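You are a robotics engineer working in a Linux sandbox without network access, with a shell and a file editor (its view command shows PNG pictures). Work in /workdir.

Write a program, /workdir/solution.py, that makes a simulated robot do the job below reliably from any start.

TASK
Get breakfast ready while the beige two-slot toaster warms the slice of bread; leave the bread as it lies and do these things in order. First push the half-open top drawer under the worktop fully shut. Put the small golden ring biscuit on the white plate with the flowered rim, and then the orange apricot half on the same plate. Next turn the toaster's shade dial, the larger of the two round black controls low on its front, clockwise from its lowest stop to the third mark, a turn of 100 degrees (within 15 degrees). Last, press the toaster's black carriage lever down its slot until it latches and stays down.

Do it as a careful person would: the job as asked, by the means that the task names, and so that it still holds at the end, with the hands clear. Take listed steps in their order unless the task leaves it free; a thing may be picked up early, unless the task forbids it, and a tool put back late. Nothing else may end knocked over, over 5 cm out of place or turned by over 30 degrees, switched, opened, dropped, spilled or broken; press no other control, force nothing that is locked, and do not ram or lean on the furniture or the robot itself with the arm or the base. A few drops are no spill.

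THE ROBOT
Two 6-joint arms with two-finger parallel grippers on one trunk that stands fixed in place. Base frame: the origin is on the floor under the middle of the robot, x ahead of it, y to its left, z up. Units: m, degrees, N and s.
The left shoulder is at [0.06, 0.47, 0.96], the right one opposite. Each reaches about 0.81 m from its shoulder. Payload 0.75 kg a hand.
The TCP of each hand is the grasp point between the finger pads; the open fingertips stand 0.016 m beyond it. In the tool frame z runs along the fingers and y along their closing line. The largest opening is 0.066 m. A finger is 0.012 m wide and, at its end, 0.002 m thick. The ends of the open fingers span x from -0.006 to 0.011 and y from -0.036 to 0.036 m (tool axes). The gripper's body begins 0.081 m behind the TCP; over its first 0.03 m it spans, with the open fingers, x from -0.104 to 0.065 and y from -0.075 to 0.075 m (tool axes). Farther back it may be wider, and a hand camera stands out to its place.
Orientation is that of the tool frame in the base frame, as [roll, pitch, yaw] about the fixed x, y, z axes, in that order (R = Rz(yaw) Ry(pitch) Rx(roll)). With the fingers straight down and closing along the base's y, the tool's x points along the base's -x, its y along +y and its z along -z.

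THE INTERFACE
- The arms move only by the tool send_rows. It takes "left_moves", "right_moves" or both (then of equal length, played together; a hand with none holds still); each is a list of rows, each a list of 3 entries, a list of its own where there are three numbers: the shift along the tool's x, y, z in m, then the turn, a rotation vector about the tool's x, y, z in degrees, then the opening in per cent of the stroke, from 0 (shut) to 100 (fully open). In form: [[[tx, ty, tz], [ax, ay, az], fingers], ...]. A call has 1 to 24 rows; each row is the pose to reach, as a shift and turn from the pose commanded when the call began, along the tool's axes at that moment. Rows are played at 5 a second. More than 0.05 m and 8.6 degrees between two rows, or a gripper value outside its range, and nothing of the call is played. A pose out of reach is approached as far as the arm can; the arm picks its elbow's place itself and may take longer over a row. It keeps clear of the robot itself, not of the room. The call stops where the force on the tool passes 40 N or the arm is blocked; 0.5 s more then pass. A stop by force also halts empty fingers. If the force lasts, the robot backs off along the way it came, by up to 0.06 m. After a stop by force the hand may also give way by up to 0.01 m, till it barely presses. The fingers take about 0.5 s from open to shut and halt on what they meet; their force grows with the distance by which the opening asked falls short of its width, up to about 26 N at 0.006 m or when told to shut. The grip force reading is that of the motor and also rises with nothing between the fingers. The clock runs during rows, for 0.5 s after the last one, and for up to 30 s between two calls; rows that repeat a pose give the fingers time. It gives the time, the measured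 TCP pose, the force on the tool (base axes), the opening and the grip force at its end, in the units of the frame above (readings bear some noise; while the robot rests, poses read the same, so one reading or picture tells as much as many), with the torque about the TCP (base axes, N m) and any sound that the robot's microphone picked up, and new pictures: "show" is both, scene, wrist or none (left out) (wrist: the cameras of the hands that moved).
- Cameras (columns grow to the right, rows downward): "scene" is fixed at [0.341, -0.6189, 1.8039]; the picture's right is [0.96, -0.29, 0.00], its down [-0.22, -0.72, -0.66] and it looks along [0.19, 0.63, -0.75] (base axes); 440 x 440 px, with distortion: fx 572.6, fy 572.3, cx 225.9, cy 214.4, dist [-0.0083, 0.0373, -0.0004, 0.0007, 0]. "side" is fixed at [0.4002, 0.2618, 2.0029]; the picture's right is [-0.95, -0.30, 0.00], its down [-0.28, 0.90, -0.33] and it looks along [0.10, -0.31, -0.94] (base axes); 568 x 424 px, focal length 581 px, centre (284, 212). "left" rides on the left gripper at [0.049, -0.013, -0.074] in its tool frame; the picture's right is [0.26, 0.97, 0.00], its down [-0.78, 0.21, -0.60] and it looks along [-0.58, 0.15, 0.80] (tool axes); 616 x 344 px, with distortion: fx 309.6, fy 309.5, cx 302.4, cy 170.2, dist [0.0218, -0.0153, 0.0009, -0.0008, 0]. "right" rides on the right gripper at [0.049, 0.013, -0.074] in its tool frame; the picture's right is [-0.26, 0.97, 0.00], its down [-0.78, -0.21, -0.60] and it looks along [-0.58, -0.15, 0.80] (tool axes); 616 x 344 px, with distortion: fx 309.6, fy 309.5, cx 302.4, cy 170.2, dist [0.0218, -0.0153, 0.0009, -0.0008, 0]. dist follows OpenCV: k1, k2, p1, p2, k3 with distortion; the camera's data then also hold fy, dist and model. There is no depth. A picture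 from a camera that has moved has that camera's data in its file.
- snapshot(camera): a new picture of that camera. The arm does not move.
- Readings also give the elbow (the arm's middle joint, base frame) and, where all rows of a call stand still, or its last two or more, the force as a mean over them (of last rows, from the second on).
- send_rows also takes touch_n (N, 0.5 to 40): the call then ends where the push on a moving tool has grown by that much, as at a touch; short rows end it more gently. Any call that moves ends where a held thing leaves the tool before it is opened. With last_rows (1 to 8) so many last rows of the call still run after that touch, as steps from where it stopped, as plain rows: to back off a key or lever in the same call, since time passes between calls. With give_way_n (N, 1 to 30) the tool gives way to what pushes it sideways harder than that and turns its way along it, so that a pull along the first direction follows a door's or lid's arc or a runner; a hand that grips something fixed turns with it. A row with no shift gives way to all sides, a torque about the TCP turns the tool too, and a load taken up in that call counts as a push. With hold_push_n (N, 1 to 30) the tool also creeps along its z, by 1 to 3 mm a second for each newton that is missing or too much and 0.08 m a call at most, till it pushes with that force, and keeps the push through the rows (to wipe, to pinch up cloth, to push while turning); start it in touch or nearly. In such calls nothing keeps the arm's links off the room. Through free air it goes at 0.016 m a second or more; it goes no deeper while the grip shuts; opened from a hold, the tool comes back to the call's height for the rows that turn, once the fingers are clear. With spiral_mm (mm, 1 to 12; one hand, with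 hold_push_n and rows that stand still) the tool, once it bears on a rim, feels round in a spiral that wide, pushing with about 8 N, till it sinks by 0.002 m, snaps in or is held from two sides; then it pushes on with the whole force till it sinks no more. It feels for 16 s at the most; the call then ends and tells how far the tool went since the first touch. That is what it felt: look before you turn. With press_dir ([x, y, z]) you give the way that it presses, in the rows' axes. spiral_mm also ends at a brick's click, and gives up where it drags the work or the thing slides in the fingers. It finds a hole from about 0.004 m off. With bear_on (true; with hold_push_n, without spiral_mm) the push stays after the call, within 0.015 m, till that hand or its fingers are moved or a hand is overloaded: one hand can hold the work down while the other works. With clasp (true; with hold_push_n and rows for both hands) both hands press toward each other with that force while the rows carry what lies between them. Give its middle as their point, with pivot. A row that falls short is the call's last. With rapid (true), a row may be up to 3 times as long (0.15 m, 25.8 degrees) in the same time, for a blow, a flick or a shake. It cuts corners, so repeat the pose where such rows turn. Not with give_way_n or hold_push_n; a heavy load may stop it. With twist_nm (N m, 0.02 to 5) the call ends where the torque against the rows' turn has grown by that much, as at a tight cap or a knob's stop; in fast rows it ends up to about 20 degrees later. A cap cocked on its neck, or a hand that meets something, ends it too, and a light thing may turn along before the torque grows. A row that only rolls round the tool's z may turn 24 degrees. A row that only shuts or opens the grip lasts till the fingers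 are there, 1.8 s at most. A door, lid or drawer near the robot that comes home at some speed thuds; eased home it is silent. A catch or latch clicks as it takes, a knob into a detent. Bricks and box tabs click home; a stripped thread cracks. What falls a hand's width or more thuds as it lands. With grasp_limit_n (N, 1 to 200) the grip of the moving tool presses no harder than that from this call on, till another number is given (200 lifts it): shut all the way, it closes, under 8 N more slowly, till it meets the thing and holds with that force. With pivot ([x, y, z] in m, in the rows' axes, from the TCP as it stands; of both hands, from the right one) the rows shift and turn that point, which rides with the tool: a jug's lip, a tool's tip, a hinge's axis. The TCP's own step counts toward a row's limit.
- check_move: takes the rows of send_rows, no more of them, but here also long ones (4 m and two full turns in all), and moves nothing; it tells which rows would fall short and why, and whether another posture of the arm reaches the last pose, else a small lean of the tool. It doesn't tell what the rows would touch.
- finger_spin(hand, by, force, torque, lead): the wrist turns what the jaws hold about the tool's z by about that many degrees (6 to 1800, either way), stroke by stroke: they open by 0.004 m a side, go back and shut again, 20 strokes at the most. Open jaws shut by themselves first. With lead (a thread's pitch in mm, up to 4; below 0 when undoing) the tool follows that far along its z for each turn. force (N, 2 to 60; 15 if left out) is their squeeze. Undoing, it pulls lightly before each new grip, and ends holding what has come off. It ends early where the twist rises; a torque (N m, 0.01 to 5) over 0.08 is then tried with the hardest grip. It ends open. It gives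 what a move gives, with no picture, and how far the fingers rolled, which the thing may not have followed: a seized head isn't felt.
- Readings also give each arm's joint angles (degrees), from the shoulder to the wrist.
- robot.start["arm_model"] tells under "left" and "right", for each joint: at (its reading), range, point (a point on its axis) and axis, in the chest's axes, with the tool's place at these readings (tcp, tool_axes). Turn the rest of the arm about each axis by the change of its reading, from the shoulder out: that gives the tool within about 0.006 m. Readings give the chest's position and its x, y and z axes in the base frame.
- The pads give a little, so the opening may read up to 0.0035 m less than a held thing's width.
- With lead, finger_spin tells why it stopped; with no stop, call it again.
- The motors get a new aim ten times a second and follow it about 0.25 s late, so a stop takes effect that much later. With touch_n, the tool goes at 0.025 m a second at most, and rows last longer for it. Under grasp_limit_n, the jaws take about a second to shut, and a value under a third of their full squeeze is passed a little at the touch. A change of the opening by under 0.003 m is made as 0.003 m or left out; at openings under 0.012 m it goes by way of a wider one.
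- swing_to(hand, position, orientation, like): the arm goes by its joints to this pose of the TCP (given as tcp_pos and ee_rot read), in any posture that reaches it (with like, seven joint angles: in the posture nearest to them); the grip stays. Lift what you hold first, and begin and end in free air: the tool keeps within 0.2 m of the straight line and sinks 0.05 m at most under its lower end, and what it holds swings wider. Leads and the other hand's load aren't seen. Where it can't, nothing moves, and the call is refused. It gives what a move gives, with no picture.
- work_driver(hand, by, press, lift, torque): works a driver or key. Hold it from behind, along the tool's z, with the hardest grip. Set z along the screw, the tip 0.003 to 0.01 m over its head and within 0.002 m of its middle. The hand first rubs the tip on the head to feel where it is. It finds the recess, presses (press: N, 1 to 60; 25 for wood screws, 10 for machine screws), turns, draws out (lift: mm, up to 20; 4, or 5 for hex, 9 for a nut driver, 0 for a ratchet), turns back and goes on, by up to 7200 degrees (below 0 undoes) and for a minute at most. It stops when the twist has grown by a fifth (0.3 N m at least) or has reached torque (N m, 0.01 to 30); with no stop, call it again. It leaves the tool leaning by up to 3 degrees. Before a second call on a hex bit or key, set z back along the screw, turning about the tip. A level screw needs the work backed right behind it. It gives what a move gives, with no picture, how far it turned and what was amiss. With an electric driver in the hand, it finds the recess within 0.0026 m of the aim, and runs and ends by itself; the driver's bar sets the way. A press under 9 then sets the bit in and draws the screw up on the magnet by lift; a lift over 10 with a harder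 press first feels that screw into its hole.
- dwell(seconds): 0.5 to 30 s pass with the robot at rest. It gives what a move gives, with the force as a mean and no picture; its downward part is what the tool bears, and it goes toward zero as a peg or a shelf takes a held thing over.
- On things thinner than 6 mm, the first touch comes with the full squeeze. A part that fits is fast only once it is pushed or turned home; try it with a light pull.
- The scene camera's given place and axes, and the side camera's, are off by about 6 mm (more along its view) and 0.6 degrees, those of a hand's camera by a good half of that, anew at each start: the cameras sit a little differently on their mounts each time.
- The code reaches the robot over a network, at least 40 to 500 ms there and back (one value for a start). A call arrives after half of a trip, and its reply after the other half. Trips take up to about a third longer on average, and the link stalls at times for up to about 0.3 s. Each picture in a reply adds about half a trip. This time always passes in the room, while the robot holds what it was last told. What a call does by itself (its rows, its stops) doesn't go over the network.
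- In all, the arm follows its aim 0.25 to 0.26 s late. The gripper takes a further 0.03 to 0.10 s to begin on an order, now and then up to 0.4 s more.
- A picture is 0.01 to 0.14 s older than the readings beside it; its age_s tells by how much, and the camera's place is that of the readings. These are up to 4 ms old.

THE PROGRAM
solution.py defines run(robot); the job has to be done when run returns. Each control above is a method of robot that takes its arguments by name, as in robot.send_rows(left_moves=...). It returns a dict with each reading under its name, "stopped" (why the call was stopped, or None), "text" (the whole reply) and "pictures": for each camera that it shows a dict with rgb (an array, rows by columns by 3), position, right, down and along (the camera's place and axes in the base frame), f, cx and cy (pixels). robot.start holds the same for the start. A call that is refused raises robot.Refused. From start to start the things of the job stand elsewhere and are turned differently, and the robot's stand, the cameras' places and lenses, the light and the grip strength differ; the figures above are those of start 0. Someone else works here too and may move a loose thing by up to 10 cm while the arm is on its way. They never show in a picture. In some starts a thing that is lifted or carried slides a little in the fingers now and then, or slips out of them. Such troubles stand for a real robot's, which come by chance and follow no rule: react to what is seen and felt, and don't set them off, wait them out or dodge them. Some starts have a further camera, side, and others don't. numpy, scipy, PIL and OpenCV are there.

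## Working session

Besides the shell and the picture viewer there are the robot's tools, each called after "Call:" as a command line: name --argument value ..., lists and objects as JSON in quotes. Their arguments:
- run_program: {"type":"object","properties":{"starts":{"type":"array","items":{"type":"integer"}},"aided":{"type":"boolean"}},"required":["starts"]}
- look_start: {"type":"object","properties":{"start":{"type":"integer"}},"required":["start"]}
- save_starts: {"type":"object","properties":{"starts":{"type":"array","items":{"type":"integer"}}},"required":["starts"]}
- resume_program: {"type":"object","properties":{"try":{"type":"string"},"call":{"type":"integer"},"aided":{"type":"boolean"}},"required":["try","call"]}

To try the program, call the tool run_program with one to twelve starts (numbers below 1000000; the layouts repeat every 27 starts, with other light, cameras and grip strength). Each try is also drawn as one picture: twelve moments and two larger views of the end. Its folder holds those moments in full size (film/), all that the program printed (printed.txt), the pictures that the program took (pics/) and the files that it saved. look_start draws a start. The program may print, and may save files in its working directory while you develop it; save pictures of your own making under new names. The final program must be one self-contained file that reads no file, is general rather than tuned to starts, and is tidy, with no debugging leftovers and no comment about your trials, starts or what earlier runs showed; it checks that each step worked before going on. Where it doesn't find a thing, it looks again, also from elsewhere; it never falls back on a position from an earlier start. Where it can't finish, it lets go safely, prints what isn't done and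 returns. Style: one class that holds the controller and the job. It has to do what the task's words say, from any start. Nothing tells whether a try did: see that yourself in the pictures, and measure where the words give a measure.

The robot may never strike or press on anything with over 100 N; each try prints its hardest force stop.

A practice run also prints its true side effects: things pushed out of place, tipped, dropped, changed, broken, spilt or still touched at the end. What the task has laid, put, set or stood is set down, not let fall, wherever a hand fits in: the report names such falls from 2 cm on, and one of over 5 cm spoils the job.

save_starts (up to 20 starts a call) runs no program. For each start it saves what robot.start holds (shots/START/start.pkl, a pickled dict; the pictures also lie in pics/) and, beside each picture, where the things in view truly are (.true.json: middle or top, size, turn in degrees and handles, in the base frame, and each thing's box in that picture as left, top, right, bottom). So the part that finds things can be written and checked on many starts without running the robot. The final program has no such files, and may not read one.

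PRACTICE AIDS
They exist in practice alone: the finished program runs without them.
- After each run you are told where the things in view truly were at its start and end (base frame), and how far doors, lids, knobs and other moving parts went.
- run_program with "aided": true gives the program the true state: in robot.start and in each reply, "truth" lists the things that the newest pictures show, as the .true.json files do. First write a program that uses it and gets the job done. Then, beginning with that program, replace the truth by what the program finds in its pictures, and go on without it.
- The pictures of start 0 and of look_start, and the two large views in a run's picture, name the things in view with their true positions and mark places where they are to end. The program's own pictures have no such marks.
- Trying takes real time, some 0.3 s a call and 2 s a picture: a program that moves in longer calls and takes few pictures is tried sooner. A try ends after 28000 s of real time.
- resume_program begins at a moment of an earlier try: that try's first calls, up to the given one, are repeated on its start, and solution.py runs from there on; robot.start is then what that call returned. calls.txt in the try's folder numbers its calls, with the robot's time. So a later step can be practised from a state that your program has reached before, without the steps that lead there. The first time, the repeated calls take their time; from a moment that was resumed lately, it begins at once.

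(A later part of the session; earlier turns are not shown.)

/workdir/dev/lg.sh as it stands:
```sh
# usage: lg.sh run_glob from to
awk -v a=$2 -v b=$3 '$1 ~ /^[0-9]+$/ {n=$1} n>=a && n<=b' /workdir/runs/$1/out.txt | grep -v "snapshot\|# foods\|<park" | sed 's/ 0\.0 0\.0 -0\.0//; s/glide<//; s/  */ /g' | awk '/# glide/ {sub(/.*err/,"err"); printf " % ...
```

```bash
cd /workdir; cat dev/src/c_job.py
```

```text
    # ---- The drawer

    def find_drawer(self):
        """The arm that sees a handle stand out from under the worktop, and that handle."""
        for attempt in range(3):
            for arm in (self.right, self.left):
                views = arm.views if attempt == 0 else self.survey(arm, SURVEY[1:7], attempt)
                handle = self.handle_in(views, self.edge - 0.25, self.edge - 0.015)
                if handle is not None:
                    return arm, handle
        raise RuntimeError('no open drawer is in sight')

    def shut_drawer(self):
        """Pushes the drawer's front with the shut fingers, just above its handle."""
        arm, handle = self.find_drawer()
        for patience in (2, 3, 4):
            axes = hand_axes(-10 * arm.side, 72)
            place = np.array([handle[0] - 0.02, handle[1], TOP - 0.082])
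            self.swing(arm, place - 0.1 * AHEAD + 0.04 * UP, axes)
            self.fingers(arm, 0)
            self.glide(arm, place, axes)
            clicks = self.clicks
            self.press(arm, (self.edge + 0.045 - place[0]) * AHEAD, patience)
            depth = self.pose(arm)[0][0] - self.edge
            self.park(arm)
            home = self.clicks > clicks or depth > FRONT_DEPTH
            views = self.survey(arm, SURVEY[2:6])
            now = self.handle_in(views, handle[0] - 0.02, self.edge + 0.04)
            if now is not None:
                handle = now
            if home and (now is None or now[0] > self.edge - 0.015):
                return
        raise RuntimeError('the drawer does not shut')

    # ---- The food

    def overview(self, kind):
        """Roughly finds the plate and a food, by the fixed cameras or else by the hands'."""
        def views():
            for camera in self.fixed_cameras:
                yield self.snapshot(camera)
            for variant, arm in product((0, 1), self.arms):
                yield from self.survey(arm, SURVEY[4:], variant)

        plate, foods = None, []
        for view in views():
            found, seen = self.plate_in(view, (self.edge + 0.12) * AHEAD, 0.35), self.foods(view)
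            if found is not None:
                plate = found
            if any(food.kind == kind for food in seen):
                foods = seen
            if plate is not None and foods:
                self.plate = plate
                self.taken = [food.place - plate for food in foods if food.kind != kind]
                return next(food for food in foods if food.kind == kind)
        raise RuntimeError(f'the {"plate" if plate is None else kind} is not in sight')

    def plate_sightings(self):
        """Where each fixed camera that can see the plate has it."""
        return {camera: plate for camera in self.fixed_cameras
                if (plate := self.plate_in(self.snapshot(camera), self.plate, 0.15)) is not None}

    def plate_moved(self, sightings):
        """Whether the plate has been moved since these sightings; if so, takes up its new place."""
        now = self.plate_sightings()
        shifts = [now[camera] - sightings[camera] for camera in now if camera in sightings]
        if not shifts or min(map(norm, shifts)) < 0.01:
            return False
        self.plate = self.plate + shifts[0]
        sightings.update({camera: plate + shifts[0] for camera, plate in sightings.items()})
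        return True

    def clearance(self, arm, place, axes, opening):
        """How far the hand keeps from the worktop, the plate's rim and the toaster's controls."""
        in_well = apart(place + axes @ TIP, self.plate) < PLATE_WELL  # the tips may touch there
        finger = FINGER if in_well else np.vstack([TIP, FINGER])
        half = np.vstack([BODY, finger + [0, opening / 2, 0]])
        points = place + np.stack([half, half * [1, -1, 1]], axis=1) @ axes.T
        body, heights, out = points[:len(BODY)], points[..., 2] - TOP, apart(points, self.plate)
        worktop = np.maximum(self.edge - body[..., 0], body[..., 2] - TOP)
        rim = np.maximum(out - PLATE_RADIUS, heights - np.interp(out, *PLATE_PROFILE))
        local = points - self.toaster.dial
        toaster = np.maximum(-local @ self.toaster.inward - np.where(heights > 0.1, 0.025, 0.008),
                             np.abs(local @ np.cross(UP, self.toaster.inward) - 0.03) - 0.08)
        return min(worktop.min(), rim[out > PLATE_WELL].min(), toaster.min())

    def stance(self, arm, spot, opening, most=30):
        """The hand's best pose with its fingertips down round a spot, and its clearance there."""
        best = Record(merit=-1, gap=-1)
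        for swerve, tilt in product(range(-most, most + 1, 10), range(35, 68, 2)):
            heading = bearing(spot - arm.shoulder) + swerve
            axes = hand_axes(heading, tilt)
            place = spot + np.interp(tilt, [35, 60], [0.001, 0.007]) * toward(heading) - axes @ TIP
            if not self.excess(arm, place + 0.02 * UP, axes).any():
                gap = self.clearance(arm, place, axes, opening)
                merit = min(gap, 0.01) - 0.0001 * (tilt + abs(swerve))
                if merit > best.merit:
                    best = Record(spot=spot, place=place, axes=axes, heading=heading, tilt=tilt,
                                  opening=opening, gap=gap, merit=merit)
        return best

    def plate_stance(self, arm, origin):
        """The best stance in the plate's well, clear of other food and near this one's origin."""
        stances = [Record(merit=-1, gap=-1)]
        for radius, heading in product((0.032, 0.044), range(0, 360, 20)):
            spot = np.r_[self.plate[:2], TOP + PLATE_FLOOR] + radius * toward(heading)
            if all(apart(spot, self.plate + taken) > 0.062 for taken in self.taken):
                stances.append(self.stance(arm, spot, RELEASE))
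                stances[-1].merit -= 0.3 * radius + 0.1 * apart(spot, origin)
        return max(stances, key=lambda stance: stance.merit)

    def relay_stance(self, arm):
        """The best stance beside the plate from where the other hand can take the food on."""
        other = self.left if arm is self.right else self.right
        stances = [Record(merit=-1, gap=-1)]
        for inset, aside in product((0.028, 0.04), np.arange(0.1, 0.2, 0.01)):
            spot = np.array([self.edge + inset, self.plate[1] + arm.side * aside, TOP])
            if apart(spot, self.plate) > PLATE_RADIUS + 0.04:
                both = [self.stance(other, spot + error, STROKE)
                        for error in ((0, 0.02, 0), (0, -0.02, 0), (0.008, 0, 0))]
                both.append(self.stance(arm, spot, RELEASE))
                both[-1].gap, both[-1].merit = min(s.gap for s in both), min(s.merit for s in both)
                stances.append(both[-1])
        return max(stances, key=lambda stance: stance.merit)

    def goal(self, arm, origin):
        """Where this hand is to set a food down: on the plate, else beside it. May be None."""
        onto = self.plate_stance(arm, origin)
        if onto.gap < -0.002:
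            beside = self.relay_stance(arm)
            if beside.gap > 0.004:
                return beside
        return onto if onto.gap > -0.012 else None

    def sight_plate(self, arm):
        """Finds the plate exactly with this arm's camera."""
        for swerve in (0, 15, -15):
            heading = bearing(self.plate - arm.shoulder) + swerve
            view = self.look_at(arm, self.plate, heading, 0.3, 42, 25)
            plate = self.plate_in(view, self.plate, 0.12)
            if plate is not None:
                return plate
        return None

    def sight_food(self, arm, kind, rough):
        """The middle of the food's underside and the worktop's height, by this arm; or None.

        Two views side by side also tell whether it lies higher, as on the plate's rim.
        """
        heading, middle = bearing(rough - arm.shoulder), MIDDLE[kind] * UP
        views = (self.look_at(arm, rough, heading, 0.2, steepness, 28, arm.side * aside)
                 for steepness, aside in ((44, -0.07), (44, 0.015), (52, 0.07), (58, -0.03)))
        pair = list(islice(views, 2))
        spot = np.r_[rough[:2], self.level_near(pair, rough) or TOP]
        seen = list(islice(((view.place, place) for view in chain(pair, views)
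                            if (place := self.food_near(view, kind, spot, 0.05)) is not None), 2))
        if not seen:
            return None
        cameras, places = np.swapaxes(seen, 0, 1)
        if len(seen) > 1:
            place, misses = crossing(cameras, unit(places + middle - cameras))
            if misses.max() < 0.002 and 0.008 < (place - middle - spot)[2] < 0.03:
                return Record(place=place - middle, level=spot[2], raised=True)
        if apart(places[0], places[-1]) > 0.01:
            return None
        return Record(place=places.mean(axis=0), level=spot[2], raised=False)

    def pick(self, arm, kind, food, stance):
        """Takes the food by its sides. False if it is no longer there, or not held.

        The fingertips go down till they touch the worktop, which also tells its exact height.
        """
        place, axes = stance.place + food - stance.spot, stance.axes
        hover = hand_axes(stance.heading, min(stance.tilt, 50))
        back = 0.035 * UP - 0.045 * toward(stance.heading) + (axes - hover) @ TIP
        self.glide(arm, place + back, hover)
        seen = self.food_near(self.look(arm), kind, food, 0.018)
        if seen is None or abs(across := (seen - food) @ axes[:, 1]) > 0.007:
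            return False
        if stance.opening < arm.opening:
            self.fingers(arm, stance.opening)
        place = place + across * axes[:, 1]
        if not (self.glide(arm, place + 0.012 * UP, axes, 0.012)
                and self.glide(arm, place - 0.003 * UP, axes, 0.004, touching=True)):
            return False
        width = self.fingers(arm, 0, GENTLE)
        if width < LEAST_WIDTH:
            self.fingers(arm, stance.opening)
            return False
        arm.load = Record(width=width, rise=self.pose(arm)[0][2] - stance.place[2])
        covered = PLATE_RADIUS + 0.038 - apart(food, self.plate)
        if covered > 0 and stance.spot[2] < TOP + 0.014:  # out from under the rim
            self.shift(arm, covered * toward(bearing(food - self.plate)) + 0.004 * UP, 0.01)
        return True

    def carry(self, arm, stance):
        """Takes the food up, just high enough, and over a stance. False if it is lost or caught."""
        start, start_axes = self.pose(arm)
        over_rim = apart(np.linspace(start, stance.spot), self.plate).min() < PLATE_RADIUS + 0.04
        level = (TOP + arm.load.rise + 0.012 + over_rim * PLATE_RIM) * UP
        for place, axes, step in ((start, start_axes, 0.01), (stance.place, stance.axes, 0.015)):
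            above = place * [1, 1, 0] + level - (axes @ TIP) * UP
            if not (self.glide(arm, above, axes, step) and self.width(arm) > LEAST_WIDTH
                    and self.pose(arm)[0][2] > above[2] - 0.013):
                return False
        return True

    def put(self, arm, place, axes):
        """Lowers the food from this pose till it all but touches, frees it and rises."""
        tip = place + axes @ TIP
        ground = np.interp(apart(tip, self.plate), *PLATE_PROFILE)
        place = place + (TOP + ground - tip[2]) * UP
        place[2] += arm.load.rise + 0.003 + max(0, -self.clearance(arm, place, axes, RELEASE))
        for _ in range(2):
            if self.width(arm) > LEAST_WIDTH and self.pose(arm)[0][2] > place[2] + 0.003:
                self.glide(arm, place, axes, 0.004, touching=True)
        self.fingers(arm, arm.load.width + 0.014, GENTLE)
        arm.load = None
        self.shift(arm, 0.035 * UP - 0.01 * axes[:, 2], 0.01)

    def nudge(self, arm, food):
        """Strokes a leaning food off the plate's rim with the shut fingers. False if it cannot."""
        away = toward(bearing(food.place - self.plate))
        rim = np.r_[self.plate[:2], TOP + PLATE_RIM + 0.005] + PLATE_RADIUS * away
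        stance = self.stance(arm, rim, 0, 60)
        if stance.gap < 0:
            return False
        place = rim + (food.level - TOP) * UP - stance.axes @ TIP
        self.fingers(arm, 0)
        return all(self.glide(arm, place + out * away + up * UP, stance.axes, 0.01)
                   for out, up in ((-0.03, 0.04), (-0.03, 0), (0.02, 0), (0.02, 0.04)))

    def move_food(self, arm, kind, offset, grip):
        """One try at the food at this offset from the plate. False if there is no way to it."""
        rough = self.plate + offset
        nearer = np.r_[rough[:2], TOP] - 0.015 * toward(bearing(rough - arm.shoulder))
        if self.stance(arm, nearer, grip.opening, grip.swerve).gap < grip.hope:
            return False
        sightings, plate = self.plate_sightings(), self.sight_plate(arm)
        if plate is None:
            return True
        self.plate = plate
        food = self.sight_food(arm, kind, plate + offset)
        if self.plate_moved(sightings):
            return True
        if food is None:
            return False
        if food.raised and PLATE_RADIUS < apart(food.place, plate) < PLATE_RADIUS + 0.03:
            return self.nudge(arm, food)
        grasp = self.stance(arm, food.place + (TOP - food.level) * UP, grip.opening, grip.swerve)
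        goal = self.goal(arm, food.place)
        if grasp.gap < grip.gap or goal is None:
            return False
        if self.pick(arm, kind, food.place, grasp):
            there = self.carry(arm, goal)
            if there and self.plate_moved(sightings):
                goal = self.goal(arm, food.place) or grasp
                there = self.carry(arm, goal)
            self.put(arm, *((goal.place, goal.axes) if there else self.pose(arm)))
        return True

    def serve(self, kind):
        """Puts a food on the plate, by way of the other hand if need be."""
        if self.toaster is None:
            self.find_toaster()
        food = self.overview(kind)
        for _ in range(12):
            offset = food.place - self.plate
            for grip, arm in product(GRIPS, self.arms_near(self.plate)):
                tried = self.move_food(arm, kind, offset, grip)
                self.park(arm)
                if tried:
                    break
            food = self.overview(kind)
            margin = 0.015 if tried else 0.003  # the rim will do if neither hand can better that
            if apart(food.on_rim, self.plate) < PLATE_RADIUS - margin:
                return
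        raise RuntimeError(f'the {kind} did not get onto the plate')

    # ---- The toaster

    def find_toaster(self):
        """Roughly finds the toaster's controls, and so the arm that is to work them."""
        for variant, arm in product((0, 1, -1, 2), (self.right, self.left)):
            if variant:
                self.survey(arm, SURVEY[3:], variant)
            self.toaster = self.toaster_in(arm.views)
            if self.toaster:
                self.toaster_arm = self.arms_near(self.toaster.dial)[0]
                return
        raise RuntimeError('the toaster is not in sight')

    def front_view(self, arm, swerve, steepness, height=0.05):
        front = self.toaster.dial + 0.02 * np.cross(UP, self.toaster.inward) + height * UP
        return self.look_at(arm, front, bearing(self.toaster.inward) + swerve, 0.23, steepness, 42)

    def sight_toaster(self, arm):
        """Finds the toaster's controls exactly, from close by."""
        for steepness in (15, 22, 10):
            toaster = self.toaster_in([self.front_view(arm, -arm.side * swerve, steepness)
                                       for swerve in (25, 10, -5)])
            if toaster:
                self.toaster = toaster
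                return
        raise RuntimeError("the toaster's controls are not in sight")

    def dial_pose(self, standoff, roll=0):
        """The pose with the fingertips round the dial, drawn back and rolled about its axis."""
        inward, spin = self.toaster.inward, turn(roll * self.toaster.inward)
        return (self.toaster.dial + spin @ (0.0075 * UP - (0.013 + standoff) * inward),
                spin @ hand_axes(bearing(inward), 57))

    def read_dial(self, arm):
        """Faces the dial from close by, takes its place anew and gives where its mark points."""
        for standoff in (0.04, 0.06, 0.05):
            self.glide(arm, *self.dial_pose(standoff))
            view = self.look(arm)
            for knob in self.knobs_in(view):
                place = self.on_plane(view, knob.pixel, self.toaster.dial, self.toaster.inward)[0]
                if norm(place - self.toaster.dial) < 0.015:
                    self.toaster.dial = place
                    angle = self.pointer_in(view, knob)
                    if angle is not None:
                        return (angle + 55) % 360 - 55
            self.sight_toaster(arm)
        raise RuntimeError("the dial's mark cannot be seen")

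    def set_dial(self):
        """Turns the dial in short strokes, reading its mark after each."""
        arm = self.toaster_arm
        self.sight_toaster(arm)
        self.swing(arm, *self.dial_pose(0.08))
        for _ in range(9):
            missing = SHADE - self.read_dial(arm)
            if abs(missing) < 6:
                return
            stroke = missing / np.ceil(abs(missing) / 40)
            rolls = np.linspace(-stroke / 2, stroke / 2, 9) + 0.08 * abs(stroke) * arm.side
            self.fingers(arm, 2 * DIAL_WIDTH)
            self.glide(arm, *self.dial_pose(0.02, rolls[0]))
            if self.glide(arm, *self.dial_pose(0, rolls[0]), step=0.006):
                if self.fingers(arm, 0, FIRM) > 0.7 * DIAL_WIDTH:
                    self.follow(arm, [self.dial_pose(0, roll) for roll in rolls[1:]], touching=True)
                self.fingers(arm, 2 * DIAL_WIDTH)
            self.shift(arm, -0.025 * self.toaster.inward, 0.01)
            self.fingers(arm, STROKE)
        raise RuntimeError('the dial does not come to its mark')

    def sight_paddle(self, arm):
        for swerve, steepness in ((0, 5), (12, 12), (-10, 0), (20, 5)):
            paddle = self.paddle_in(self.front_view(arm, -arm.side * swerve, steepness, 0.08))
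            if paddle is not None:
                return paddle
        raise RuntimeError('the lever is not in sight')

    def press_lever(self):
        """Pushes the paddle down with the shut fingertips till it stays down."""
        arm = self.toaster_arm
        raised = None
        for patience in (2, 4, 6, 6):
            self.sight_toaster(arm)
            paddle, inward = self.sight_paddle(arm), self.toaster.inward
            raised = paddle[2] if raised is None else raised
            if raised - paddle[2] > 0.055:
                return
            axes = hand_axes(bearing(inward) - 15 * arm.side, 62)
            place = paddle + 0.005 * inward + 0.022 * UP - axes @ TIP
            self.swing(arm, place - 0.08 * inward, axes)
            self.fingers(arm, 0)
            self.glide(arm, place, axes, 0.015)
            self.press(arm, -0.11 * UP, patience)
            self.shift(arm, 0.012 * UP, 0.006)
            self.shift(arm, 0.02 * UP - 0.08 * inward)
            self.fingers(arm, STROKE)
        raise RuntimeError('the lever does not stay down')

    # ---- The job

    def prepare(self):
        for arm in self.arms:
            self.calibrate(arm)
        self.align()

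    def clear_hands(self):
        for arm in self.arms:
            try:
                if arm.load:
                    self.put(arm, *self.pose(arm))
                self.park(arm)
            except (RuntimeError, self.robot.Refused) as trouble:
                print(f'The {arm.name} hand is not back in its place: {trouble}')

    def work(self):
        steps = {'shutting the drawer': self.shut_drawer,
                 'the biscuit onto the plate': lambda: self.serve(BISCUIT),
                 'the apricot onto the plate': lambda: self.serve(APRICOT),
                 'setting the dial': self.set_dial,
                 'pressing the lever': self.press_lever}
        try:
            self.prepare()
            for name in list(steps):
                steps[name]()
                del steps[name]
        except (RuntimeError, self.robot.Refused) as trouble:
            print(f'Stopped: {trouble}. Not done: {", ".join(steps)}.')
        self.clear_hands()
        if not steps:
            print('Breakfast is ready.')


def run(robot):
    Breakfast(robot).work()
```

```bash
cd /workdir/dev; cat lf.sh; cat hook.py; sh lf.sh 029_start53 | head -120
```

```text
# usage: lf.sh run from to : only the food part, compact
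sh /workdir/dev/lg.sh $1 ${2:-0} ${3:-9999} 400 | grep -v "plate_sightings\|width<\|look_at\|level_near\|# stance\|calibrate\|shut_drawer\|set_dial\|press_lever\|survey\|read_dial\|toaster_in\|paddle_in\|edge_in\|handle_in\|# press" | sed 's/ 0\.000[0-9] 0\.0 -0\.0//; s/ 0\.0 0\.0 -0\.0//; s/ flor\[[^]]*\]\/0//; s/ tilt / t/' | cut -c1-${4:-150}

import pickle as _pk, time as _tm, traceback as _tb
np.set_printoptions(suppress=True,linewidth=200)
class Spy:
    def __init__(s,robot):
        s._r=robot; s.start=robot.start; s.Refused=robot.Refused; s.log=[('start',{},robot.start,None)]; s.job=None; s.out=open('out.txt','w')
    def __getattr__(s,name):
        f=getattr(s._r,name)
        def call(**kw):
            import sys
            fr=sys._getframe(1); tags=[]
            while fr and fr.f_code.co_name not in('run','work'): tags+=[n for n in[fr.f_code.co_name] if n not in('_follow2','g','play','follow','<lambda>','serve','move_food','prepare','move','insist','aim_at')]; fr=fr.f_back
            rep=f(**kw); j=s.job
            s.log.append((name,kw,rep,(tags,{a.name:(a.errors.copy(),a.aim.copy(),a.base.copy()) for a in j.arms})))
            h=kw.get('hand') or ('left' if 'left_moves' in kw else 'right' if 'right_moves' in kw else None)
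            if h:
                a=getattr(j,h); q=np.array(rep[h+'_joint angles'])[JOINTS]; p,R,_=j.forward(a,q+a.errors[:6]); p=p+a.base
                extra=[l[:90] for l in rep['text'].split('\n') if not l.startswith(('left','right','chest','time','stops so'))]
                if rep['stopped']: extra=['STOP '+rep['stopped'].replace('the force on the tool passed its limit at','F').replace(' (the readings are from after the stop); the commanded pose is now the measured one','').replace('stopped','')[:160]]
                tr=[t['now'] for t in rep.get('truth',[]) if t['name'] in('toaster lever','toaster browning dial','top right sink run drawer')]
                tr+=[t['name'][:4]+str((np.array(t['centre'])*1e3).round().astype(int))+'/%d'%t.get('tilt',0) for t in rep.get('truth',[]) if (t['name'] in MIDDLE and np.linalg.norm(p-t['centre'])<.06 or 'floral' in t['name'] and 'let_go' in tags)]
                print(len(s.log)-1,h[0],'<'.join(tags),(p*1e3).round(1),'tilt',round(np.degrees(np.arccos(-R[2,2])),1),'F',np.round(rep[h+'_force']),'w',rep[h+'_gripper_width'],rep[h+'_finger_force'],*tr,*extra,file=s.out)
            elif name!='dwell': print(len(s.log)-1,name,kw,'<'.join(tags),file=s.out)
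            return rep
        return call
def dbg(*a): print('   #',*[np.round(x,4) if isinstance(x,(np.ndarray,float)) else x for x in a],file=SPY.out)
def _fmt(x):
    if isinstance(x,Record): return '{'+' '.join(k+'='+_fmt(v) for k,v in vars(x).items() if k in('kind','place','level','on_rim','gap','dial','inward','name'))+(' h%.0f t%.0f'%(bearing(x.axes[:,2]),np.degrees(np.arccos(-x.axes[2,2]))) if hasattr(x,'gap') and hasattr(x,'axes') else '')+'}'
    if isinstance(x,(list,tuple)): return '['+' '.join(map(_fmt,x))+']'
    if isinstance(x,(np.ndarray,float)): return str(np.round(x,4))
    return str(x)
def _wrap(name):
    f=getattr(Breakfast,name)
    def g(s,*a,**k):
        import sys
        r=f(s,*a,**k)
        if sys._getframe(1).f_code.co_name not in('plate_stance','relay_stance'): print('   #',name,_fmt(r),*(['goal',(a[1]*1e3).round(1),'err',((s.pose(a[0])[0]-a[1])*1e3).round(1)] if name=='glide' else []),file=SPY.out)
        return r
    setattr(Breakfast,name,g)
for _n in 'glide press handle_in edge_in toaster_in overview stance plate_stance relay_stance sight_plate sight_food level_near foods read_dial paddle_in pick plate_sightings carry nudge'.split(): _wrap(_n)
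_follow=Breakfast.follow; TRACK=[]
def _follow2(s,arm,poses,touching=False):
    lags=arm.lags.copy(); q0=s.joints(arm); r=_follow(s,arm,poses,touching); q=s.joints(arm)
    TRACK.append((len(SPY.log)-1,arm.name,touching or not r,lags,q0,s.solve(arm,*poses[-1],q),q,arm.aim.copy(),len(poses))); return r
Breakfast.follow=_follow2
def experiment(job): job.work()
def run(robot):
    global SPY
    SPY=Spy(robot); SPY.job=job=Breakfast(SPY)
    try: experiment(job)
    except Exception: print(_tb.format_exc()[-200:]); _tb.print_exc(file=SPY.out)
    finally:
        SPY.out.close(); _pk.dump(TRACK,open('track.pkl','wb')); _pk.dump(SPY.log,open('log.pkl','wb'))

 # overview {kind=ring biscuit place=[0.6762 0.2818 0.917 ] on_rim=[0.6692 0.2698 0.931 ]}
 # sight_plate [0.6572 0.1 0.931 ]
 # sight_food {place=[0.6887 0.2846 0.9085] level=0.9085}
 # plate_stance {place=[0.6398 0.1286 0.9326] gap=0.0106 h-30 t35}
109 l pick [643.3 297.8 961.7] t35.0 F [5. 0. 7.] w 0.066 0.0 err [-0.5 -0.4 0.9]
112 l pick [686.7 283.4 937.9] t34.8 F [-27. 8. -2.] w 0.066 0.0 err [-0.4 -1.5 -0. ]
113 l pick [687.3 283.5 926.4] t35.4 F [ 8. -3. 12.] w 0.0657 0.2 err [ 0.6 -1.3 3. ]
114 l steady<fingers<pick [687.8 284.2 926.6] t35.5 F [-2. 0. -2.] w 0.066 0.1
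115 l fingers<pick [688.7 284.2 927.2] t35.8 F [16. -5. 1.] w 0.0423 5.2
 # pick True
117 l carry [689.2 284.1 957.4] t35.7 F [ -0. 0. -10.] w 0.0423 6.0 err [ 0.4 0.1 -3.2]
119 l carry [639.8 129. 960.5] t34.8 F [-28. 18. -7.] w 0.0423 4.9 err [-0.1 0.1 0.1]
 # carry True
124 l put [640.2 127.1 942.9] t35.5 F [-14. 8. -4.] w 0.0252 0.0 STOP in row 7 (left hand): the held thing left the tool; the commanded pose is now th
125 l steady<put [640.6 127.2 943.1] t35.6 F [-5. 4. -4.] w 0.0102 0.1 err [ 0.9 -1.4 7.6]
127 l steady<fingers<put [640.8 127.4 943.6] t35.6 F [-13. 8. -7.] w 0.0 11.1
128 l fingers<put [641.3 127.1 944. ] t35.8 F [13. -6. 4.] w 0.0564 0.1
129 l shift<put [635.6 129.7 983.9] t35.4 F [ 1. -1. -9.] w 0.0564 0.2 err [-0.4 -0.1 -3.4] err [0.3 0.1 1.6]
 # overview {kind=ring biscuit place=[0.6255 0.1316 0.917 ] on_rim=[0.6191 0.1213 0.931 ]}
 # overview {kind=apricot half place=[ 0.6264 -0.1485 0.917 ] on_rim=[ 0.62 -0.1554 0.931 ]}
 # sight_plate [0.6602 0.101 0.931 ]
 # sight_food {place=[ 0.6363 -0.1474 0.909 ] level=0.909}
 # plate_stance {place=[0.6235 0.0698 0.9289] gap=-0.0053 h44 t65}
 # relay_stance {place=[ 0.6029 -0.06 0.9276] gap=0.0082 h37 t35}
149 r pick [ 594.8 -170.7 959. ] t40.8 F [5. 2. 7.] w 0.066 0.0 err [-0. -0.5 -2.5]
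152 r pick [ 633.2 -148. 935.8] t40.6 F [-23. -13. -3.] w 0.066 0.0 err [-1. -0.5 -2.6]
153 r pick [ 633.7 -146.6 927.7] t41.3 F [ 4. 3. 11.] w 0.066 0.1 err [0. 1.4 5.3]
154 r steady<fingers<pick [ 633.9 -146.2 929. ] t41.5 F [-10. -4. -5.] w 0.066 0.0
155 r fingers<pick [ 633.6 -146.4 928.8] t41.4 F [1. 1. 1.] w 0.0381 2.4
 # pick True
157 r carry [ 633. -147. 937.4] t41.2 F [ -2. -2. -10.] w 0.0381 2.2 err [-0.5 -0.6 -3.8]
159 r carry [602.4 -60.9 939.9] t34.9 F [-29. -20. -6.] w 0.0381 2.7 err [-1. -0.3 -2.3]
 # carry True
164 r put [602.1 -60.3 930.5] t34.8 F [7. 4. 7.] w 0.0381 2.5 err [-0.9 -0. -1.8]
166 r steady<fingers<put [601.9 -60.5 930.8] t34.7 F [-18. -13. -7.] w 0.0381 2.4
167 r fingers<put [601.8 -59.9 931. ] t34.8 F [-10. -6. -5.] w 0.0522 0.0
168 r shift<put [597.7 -63.7 972.6] t34.5 F [-4. -4. -9.] w 0.0522 0.1 err [ 0.3 -0.4 -2.6] err [ 0. -0.5 0.8]
 # overview {kind=apricot half place=[ 0.591 -0.0604 0.917 ] on_rim=[ 0.5851 -0.0684 0.931 ]}
 # sight_plate [0.6572 0.099 0.931 ]
 # sight_food {place=[ 0.6026 -0.0607 0.9085] level=0.9085}
 # plate_stance {place=[0.6501 0.069 0.9321] gap=0.0107 h-44 t43}
187 l pick [561.5 -43.5 960.4] t50.0 F [-15. 21. -1.] w 0.066 0.0 err [ 0.3 -1.1 0.4]
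190 l pick [598.1 -60.7 934.4] t63.0 F [-18. 23. 4.] w 0.066 0.1 err [-0.7 -0.9 0.3]
191 l pick [598. -60.5 924.6] t63.4 F [ 0. -4. 8.] w 0.066 0.0 err [-0.6 -0.4 4.7]
192 l steady<fingers<pick [599. -59.9 925.1] t63.4 F [-9. 13. -2.] w 0.066 0.1
193 l fingers<pick [598.6 -60. 924.4] t63.2 F [-3. 4. -0.] w 0.0354 2.7
 # pick True
195 l carry [598.8 -59.9 950.5] t62.5 F [-0. 1. -9.] w 0.0354 2.5 err [ 0.2 0.6 -7.7]
197 l carry [649.8 70.1 962.3] t43.1 F [-29. 17. -5.] w 0.0354 2.3 err [-0.3 0.9 1.4]
 # carry True
202 l put [651.2 70.8 942.9] t43.4 F [ 25. -15. 3.] w 0.0354 2.7 err [1.1 1.6 7. ]
204 l put [650.7 70.8 934.7] t43.0 F [-4. 2. 3.] w 0.0354 2.5 err [ 0.5 1.7 -1.7]
205 l steady<fingers<put [651. 70.9 934.2] t43.0 F [-8. 4. -4.] w 0.0354 2.7
206 l fingers<put [651. 70.8 934.4] t43.1 F [16. -9. 4.] w 0.0492 0.1
207 l shift<put [645.5 76.5 971.7] t42.4 F [ 1. -1. -9.] w 0.0492 0.1 err [-0. 1.1 -5. ] err [-0.3 0.1 1. ]
 # overview {kind=apricot half place=[0.6404 0.0771 0.917 ] on_rim=[0.6339 0.0675 0.931 ]}
```

```bash
cd /workdir; cat dev/src/*.py > solution.py; python3 -c "import solution"; rm -rf __pycache__; wc solution.py; awk 'length>100' solution.py | wc -l; grep -n "open(\|pickle\|truth\|dbg\|print(" solution.py; python3 -m pyflakes solution.py 2>&1 | head; md5sum solution.py; cp solution.py dev/final_candidate_30.py
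```

```text
 1193  7065 60456 solution.py
0
1172:                print(f'The {arm.name} hand is not back in its place: {trouble}')
1186:            print(f'Stopped: {trouble}. Not done: {", ".join(steps)}.')
1189:            print('Breakfast is ready.')
python3.13: No module named pyflakes
16b508c35c84d7948e6c154427351f08  solution.py
```

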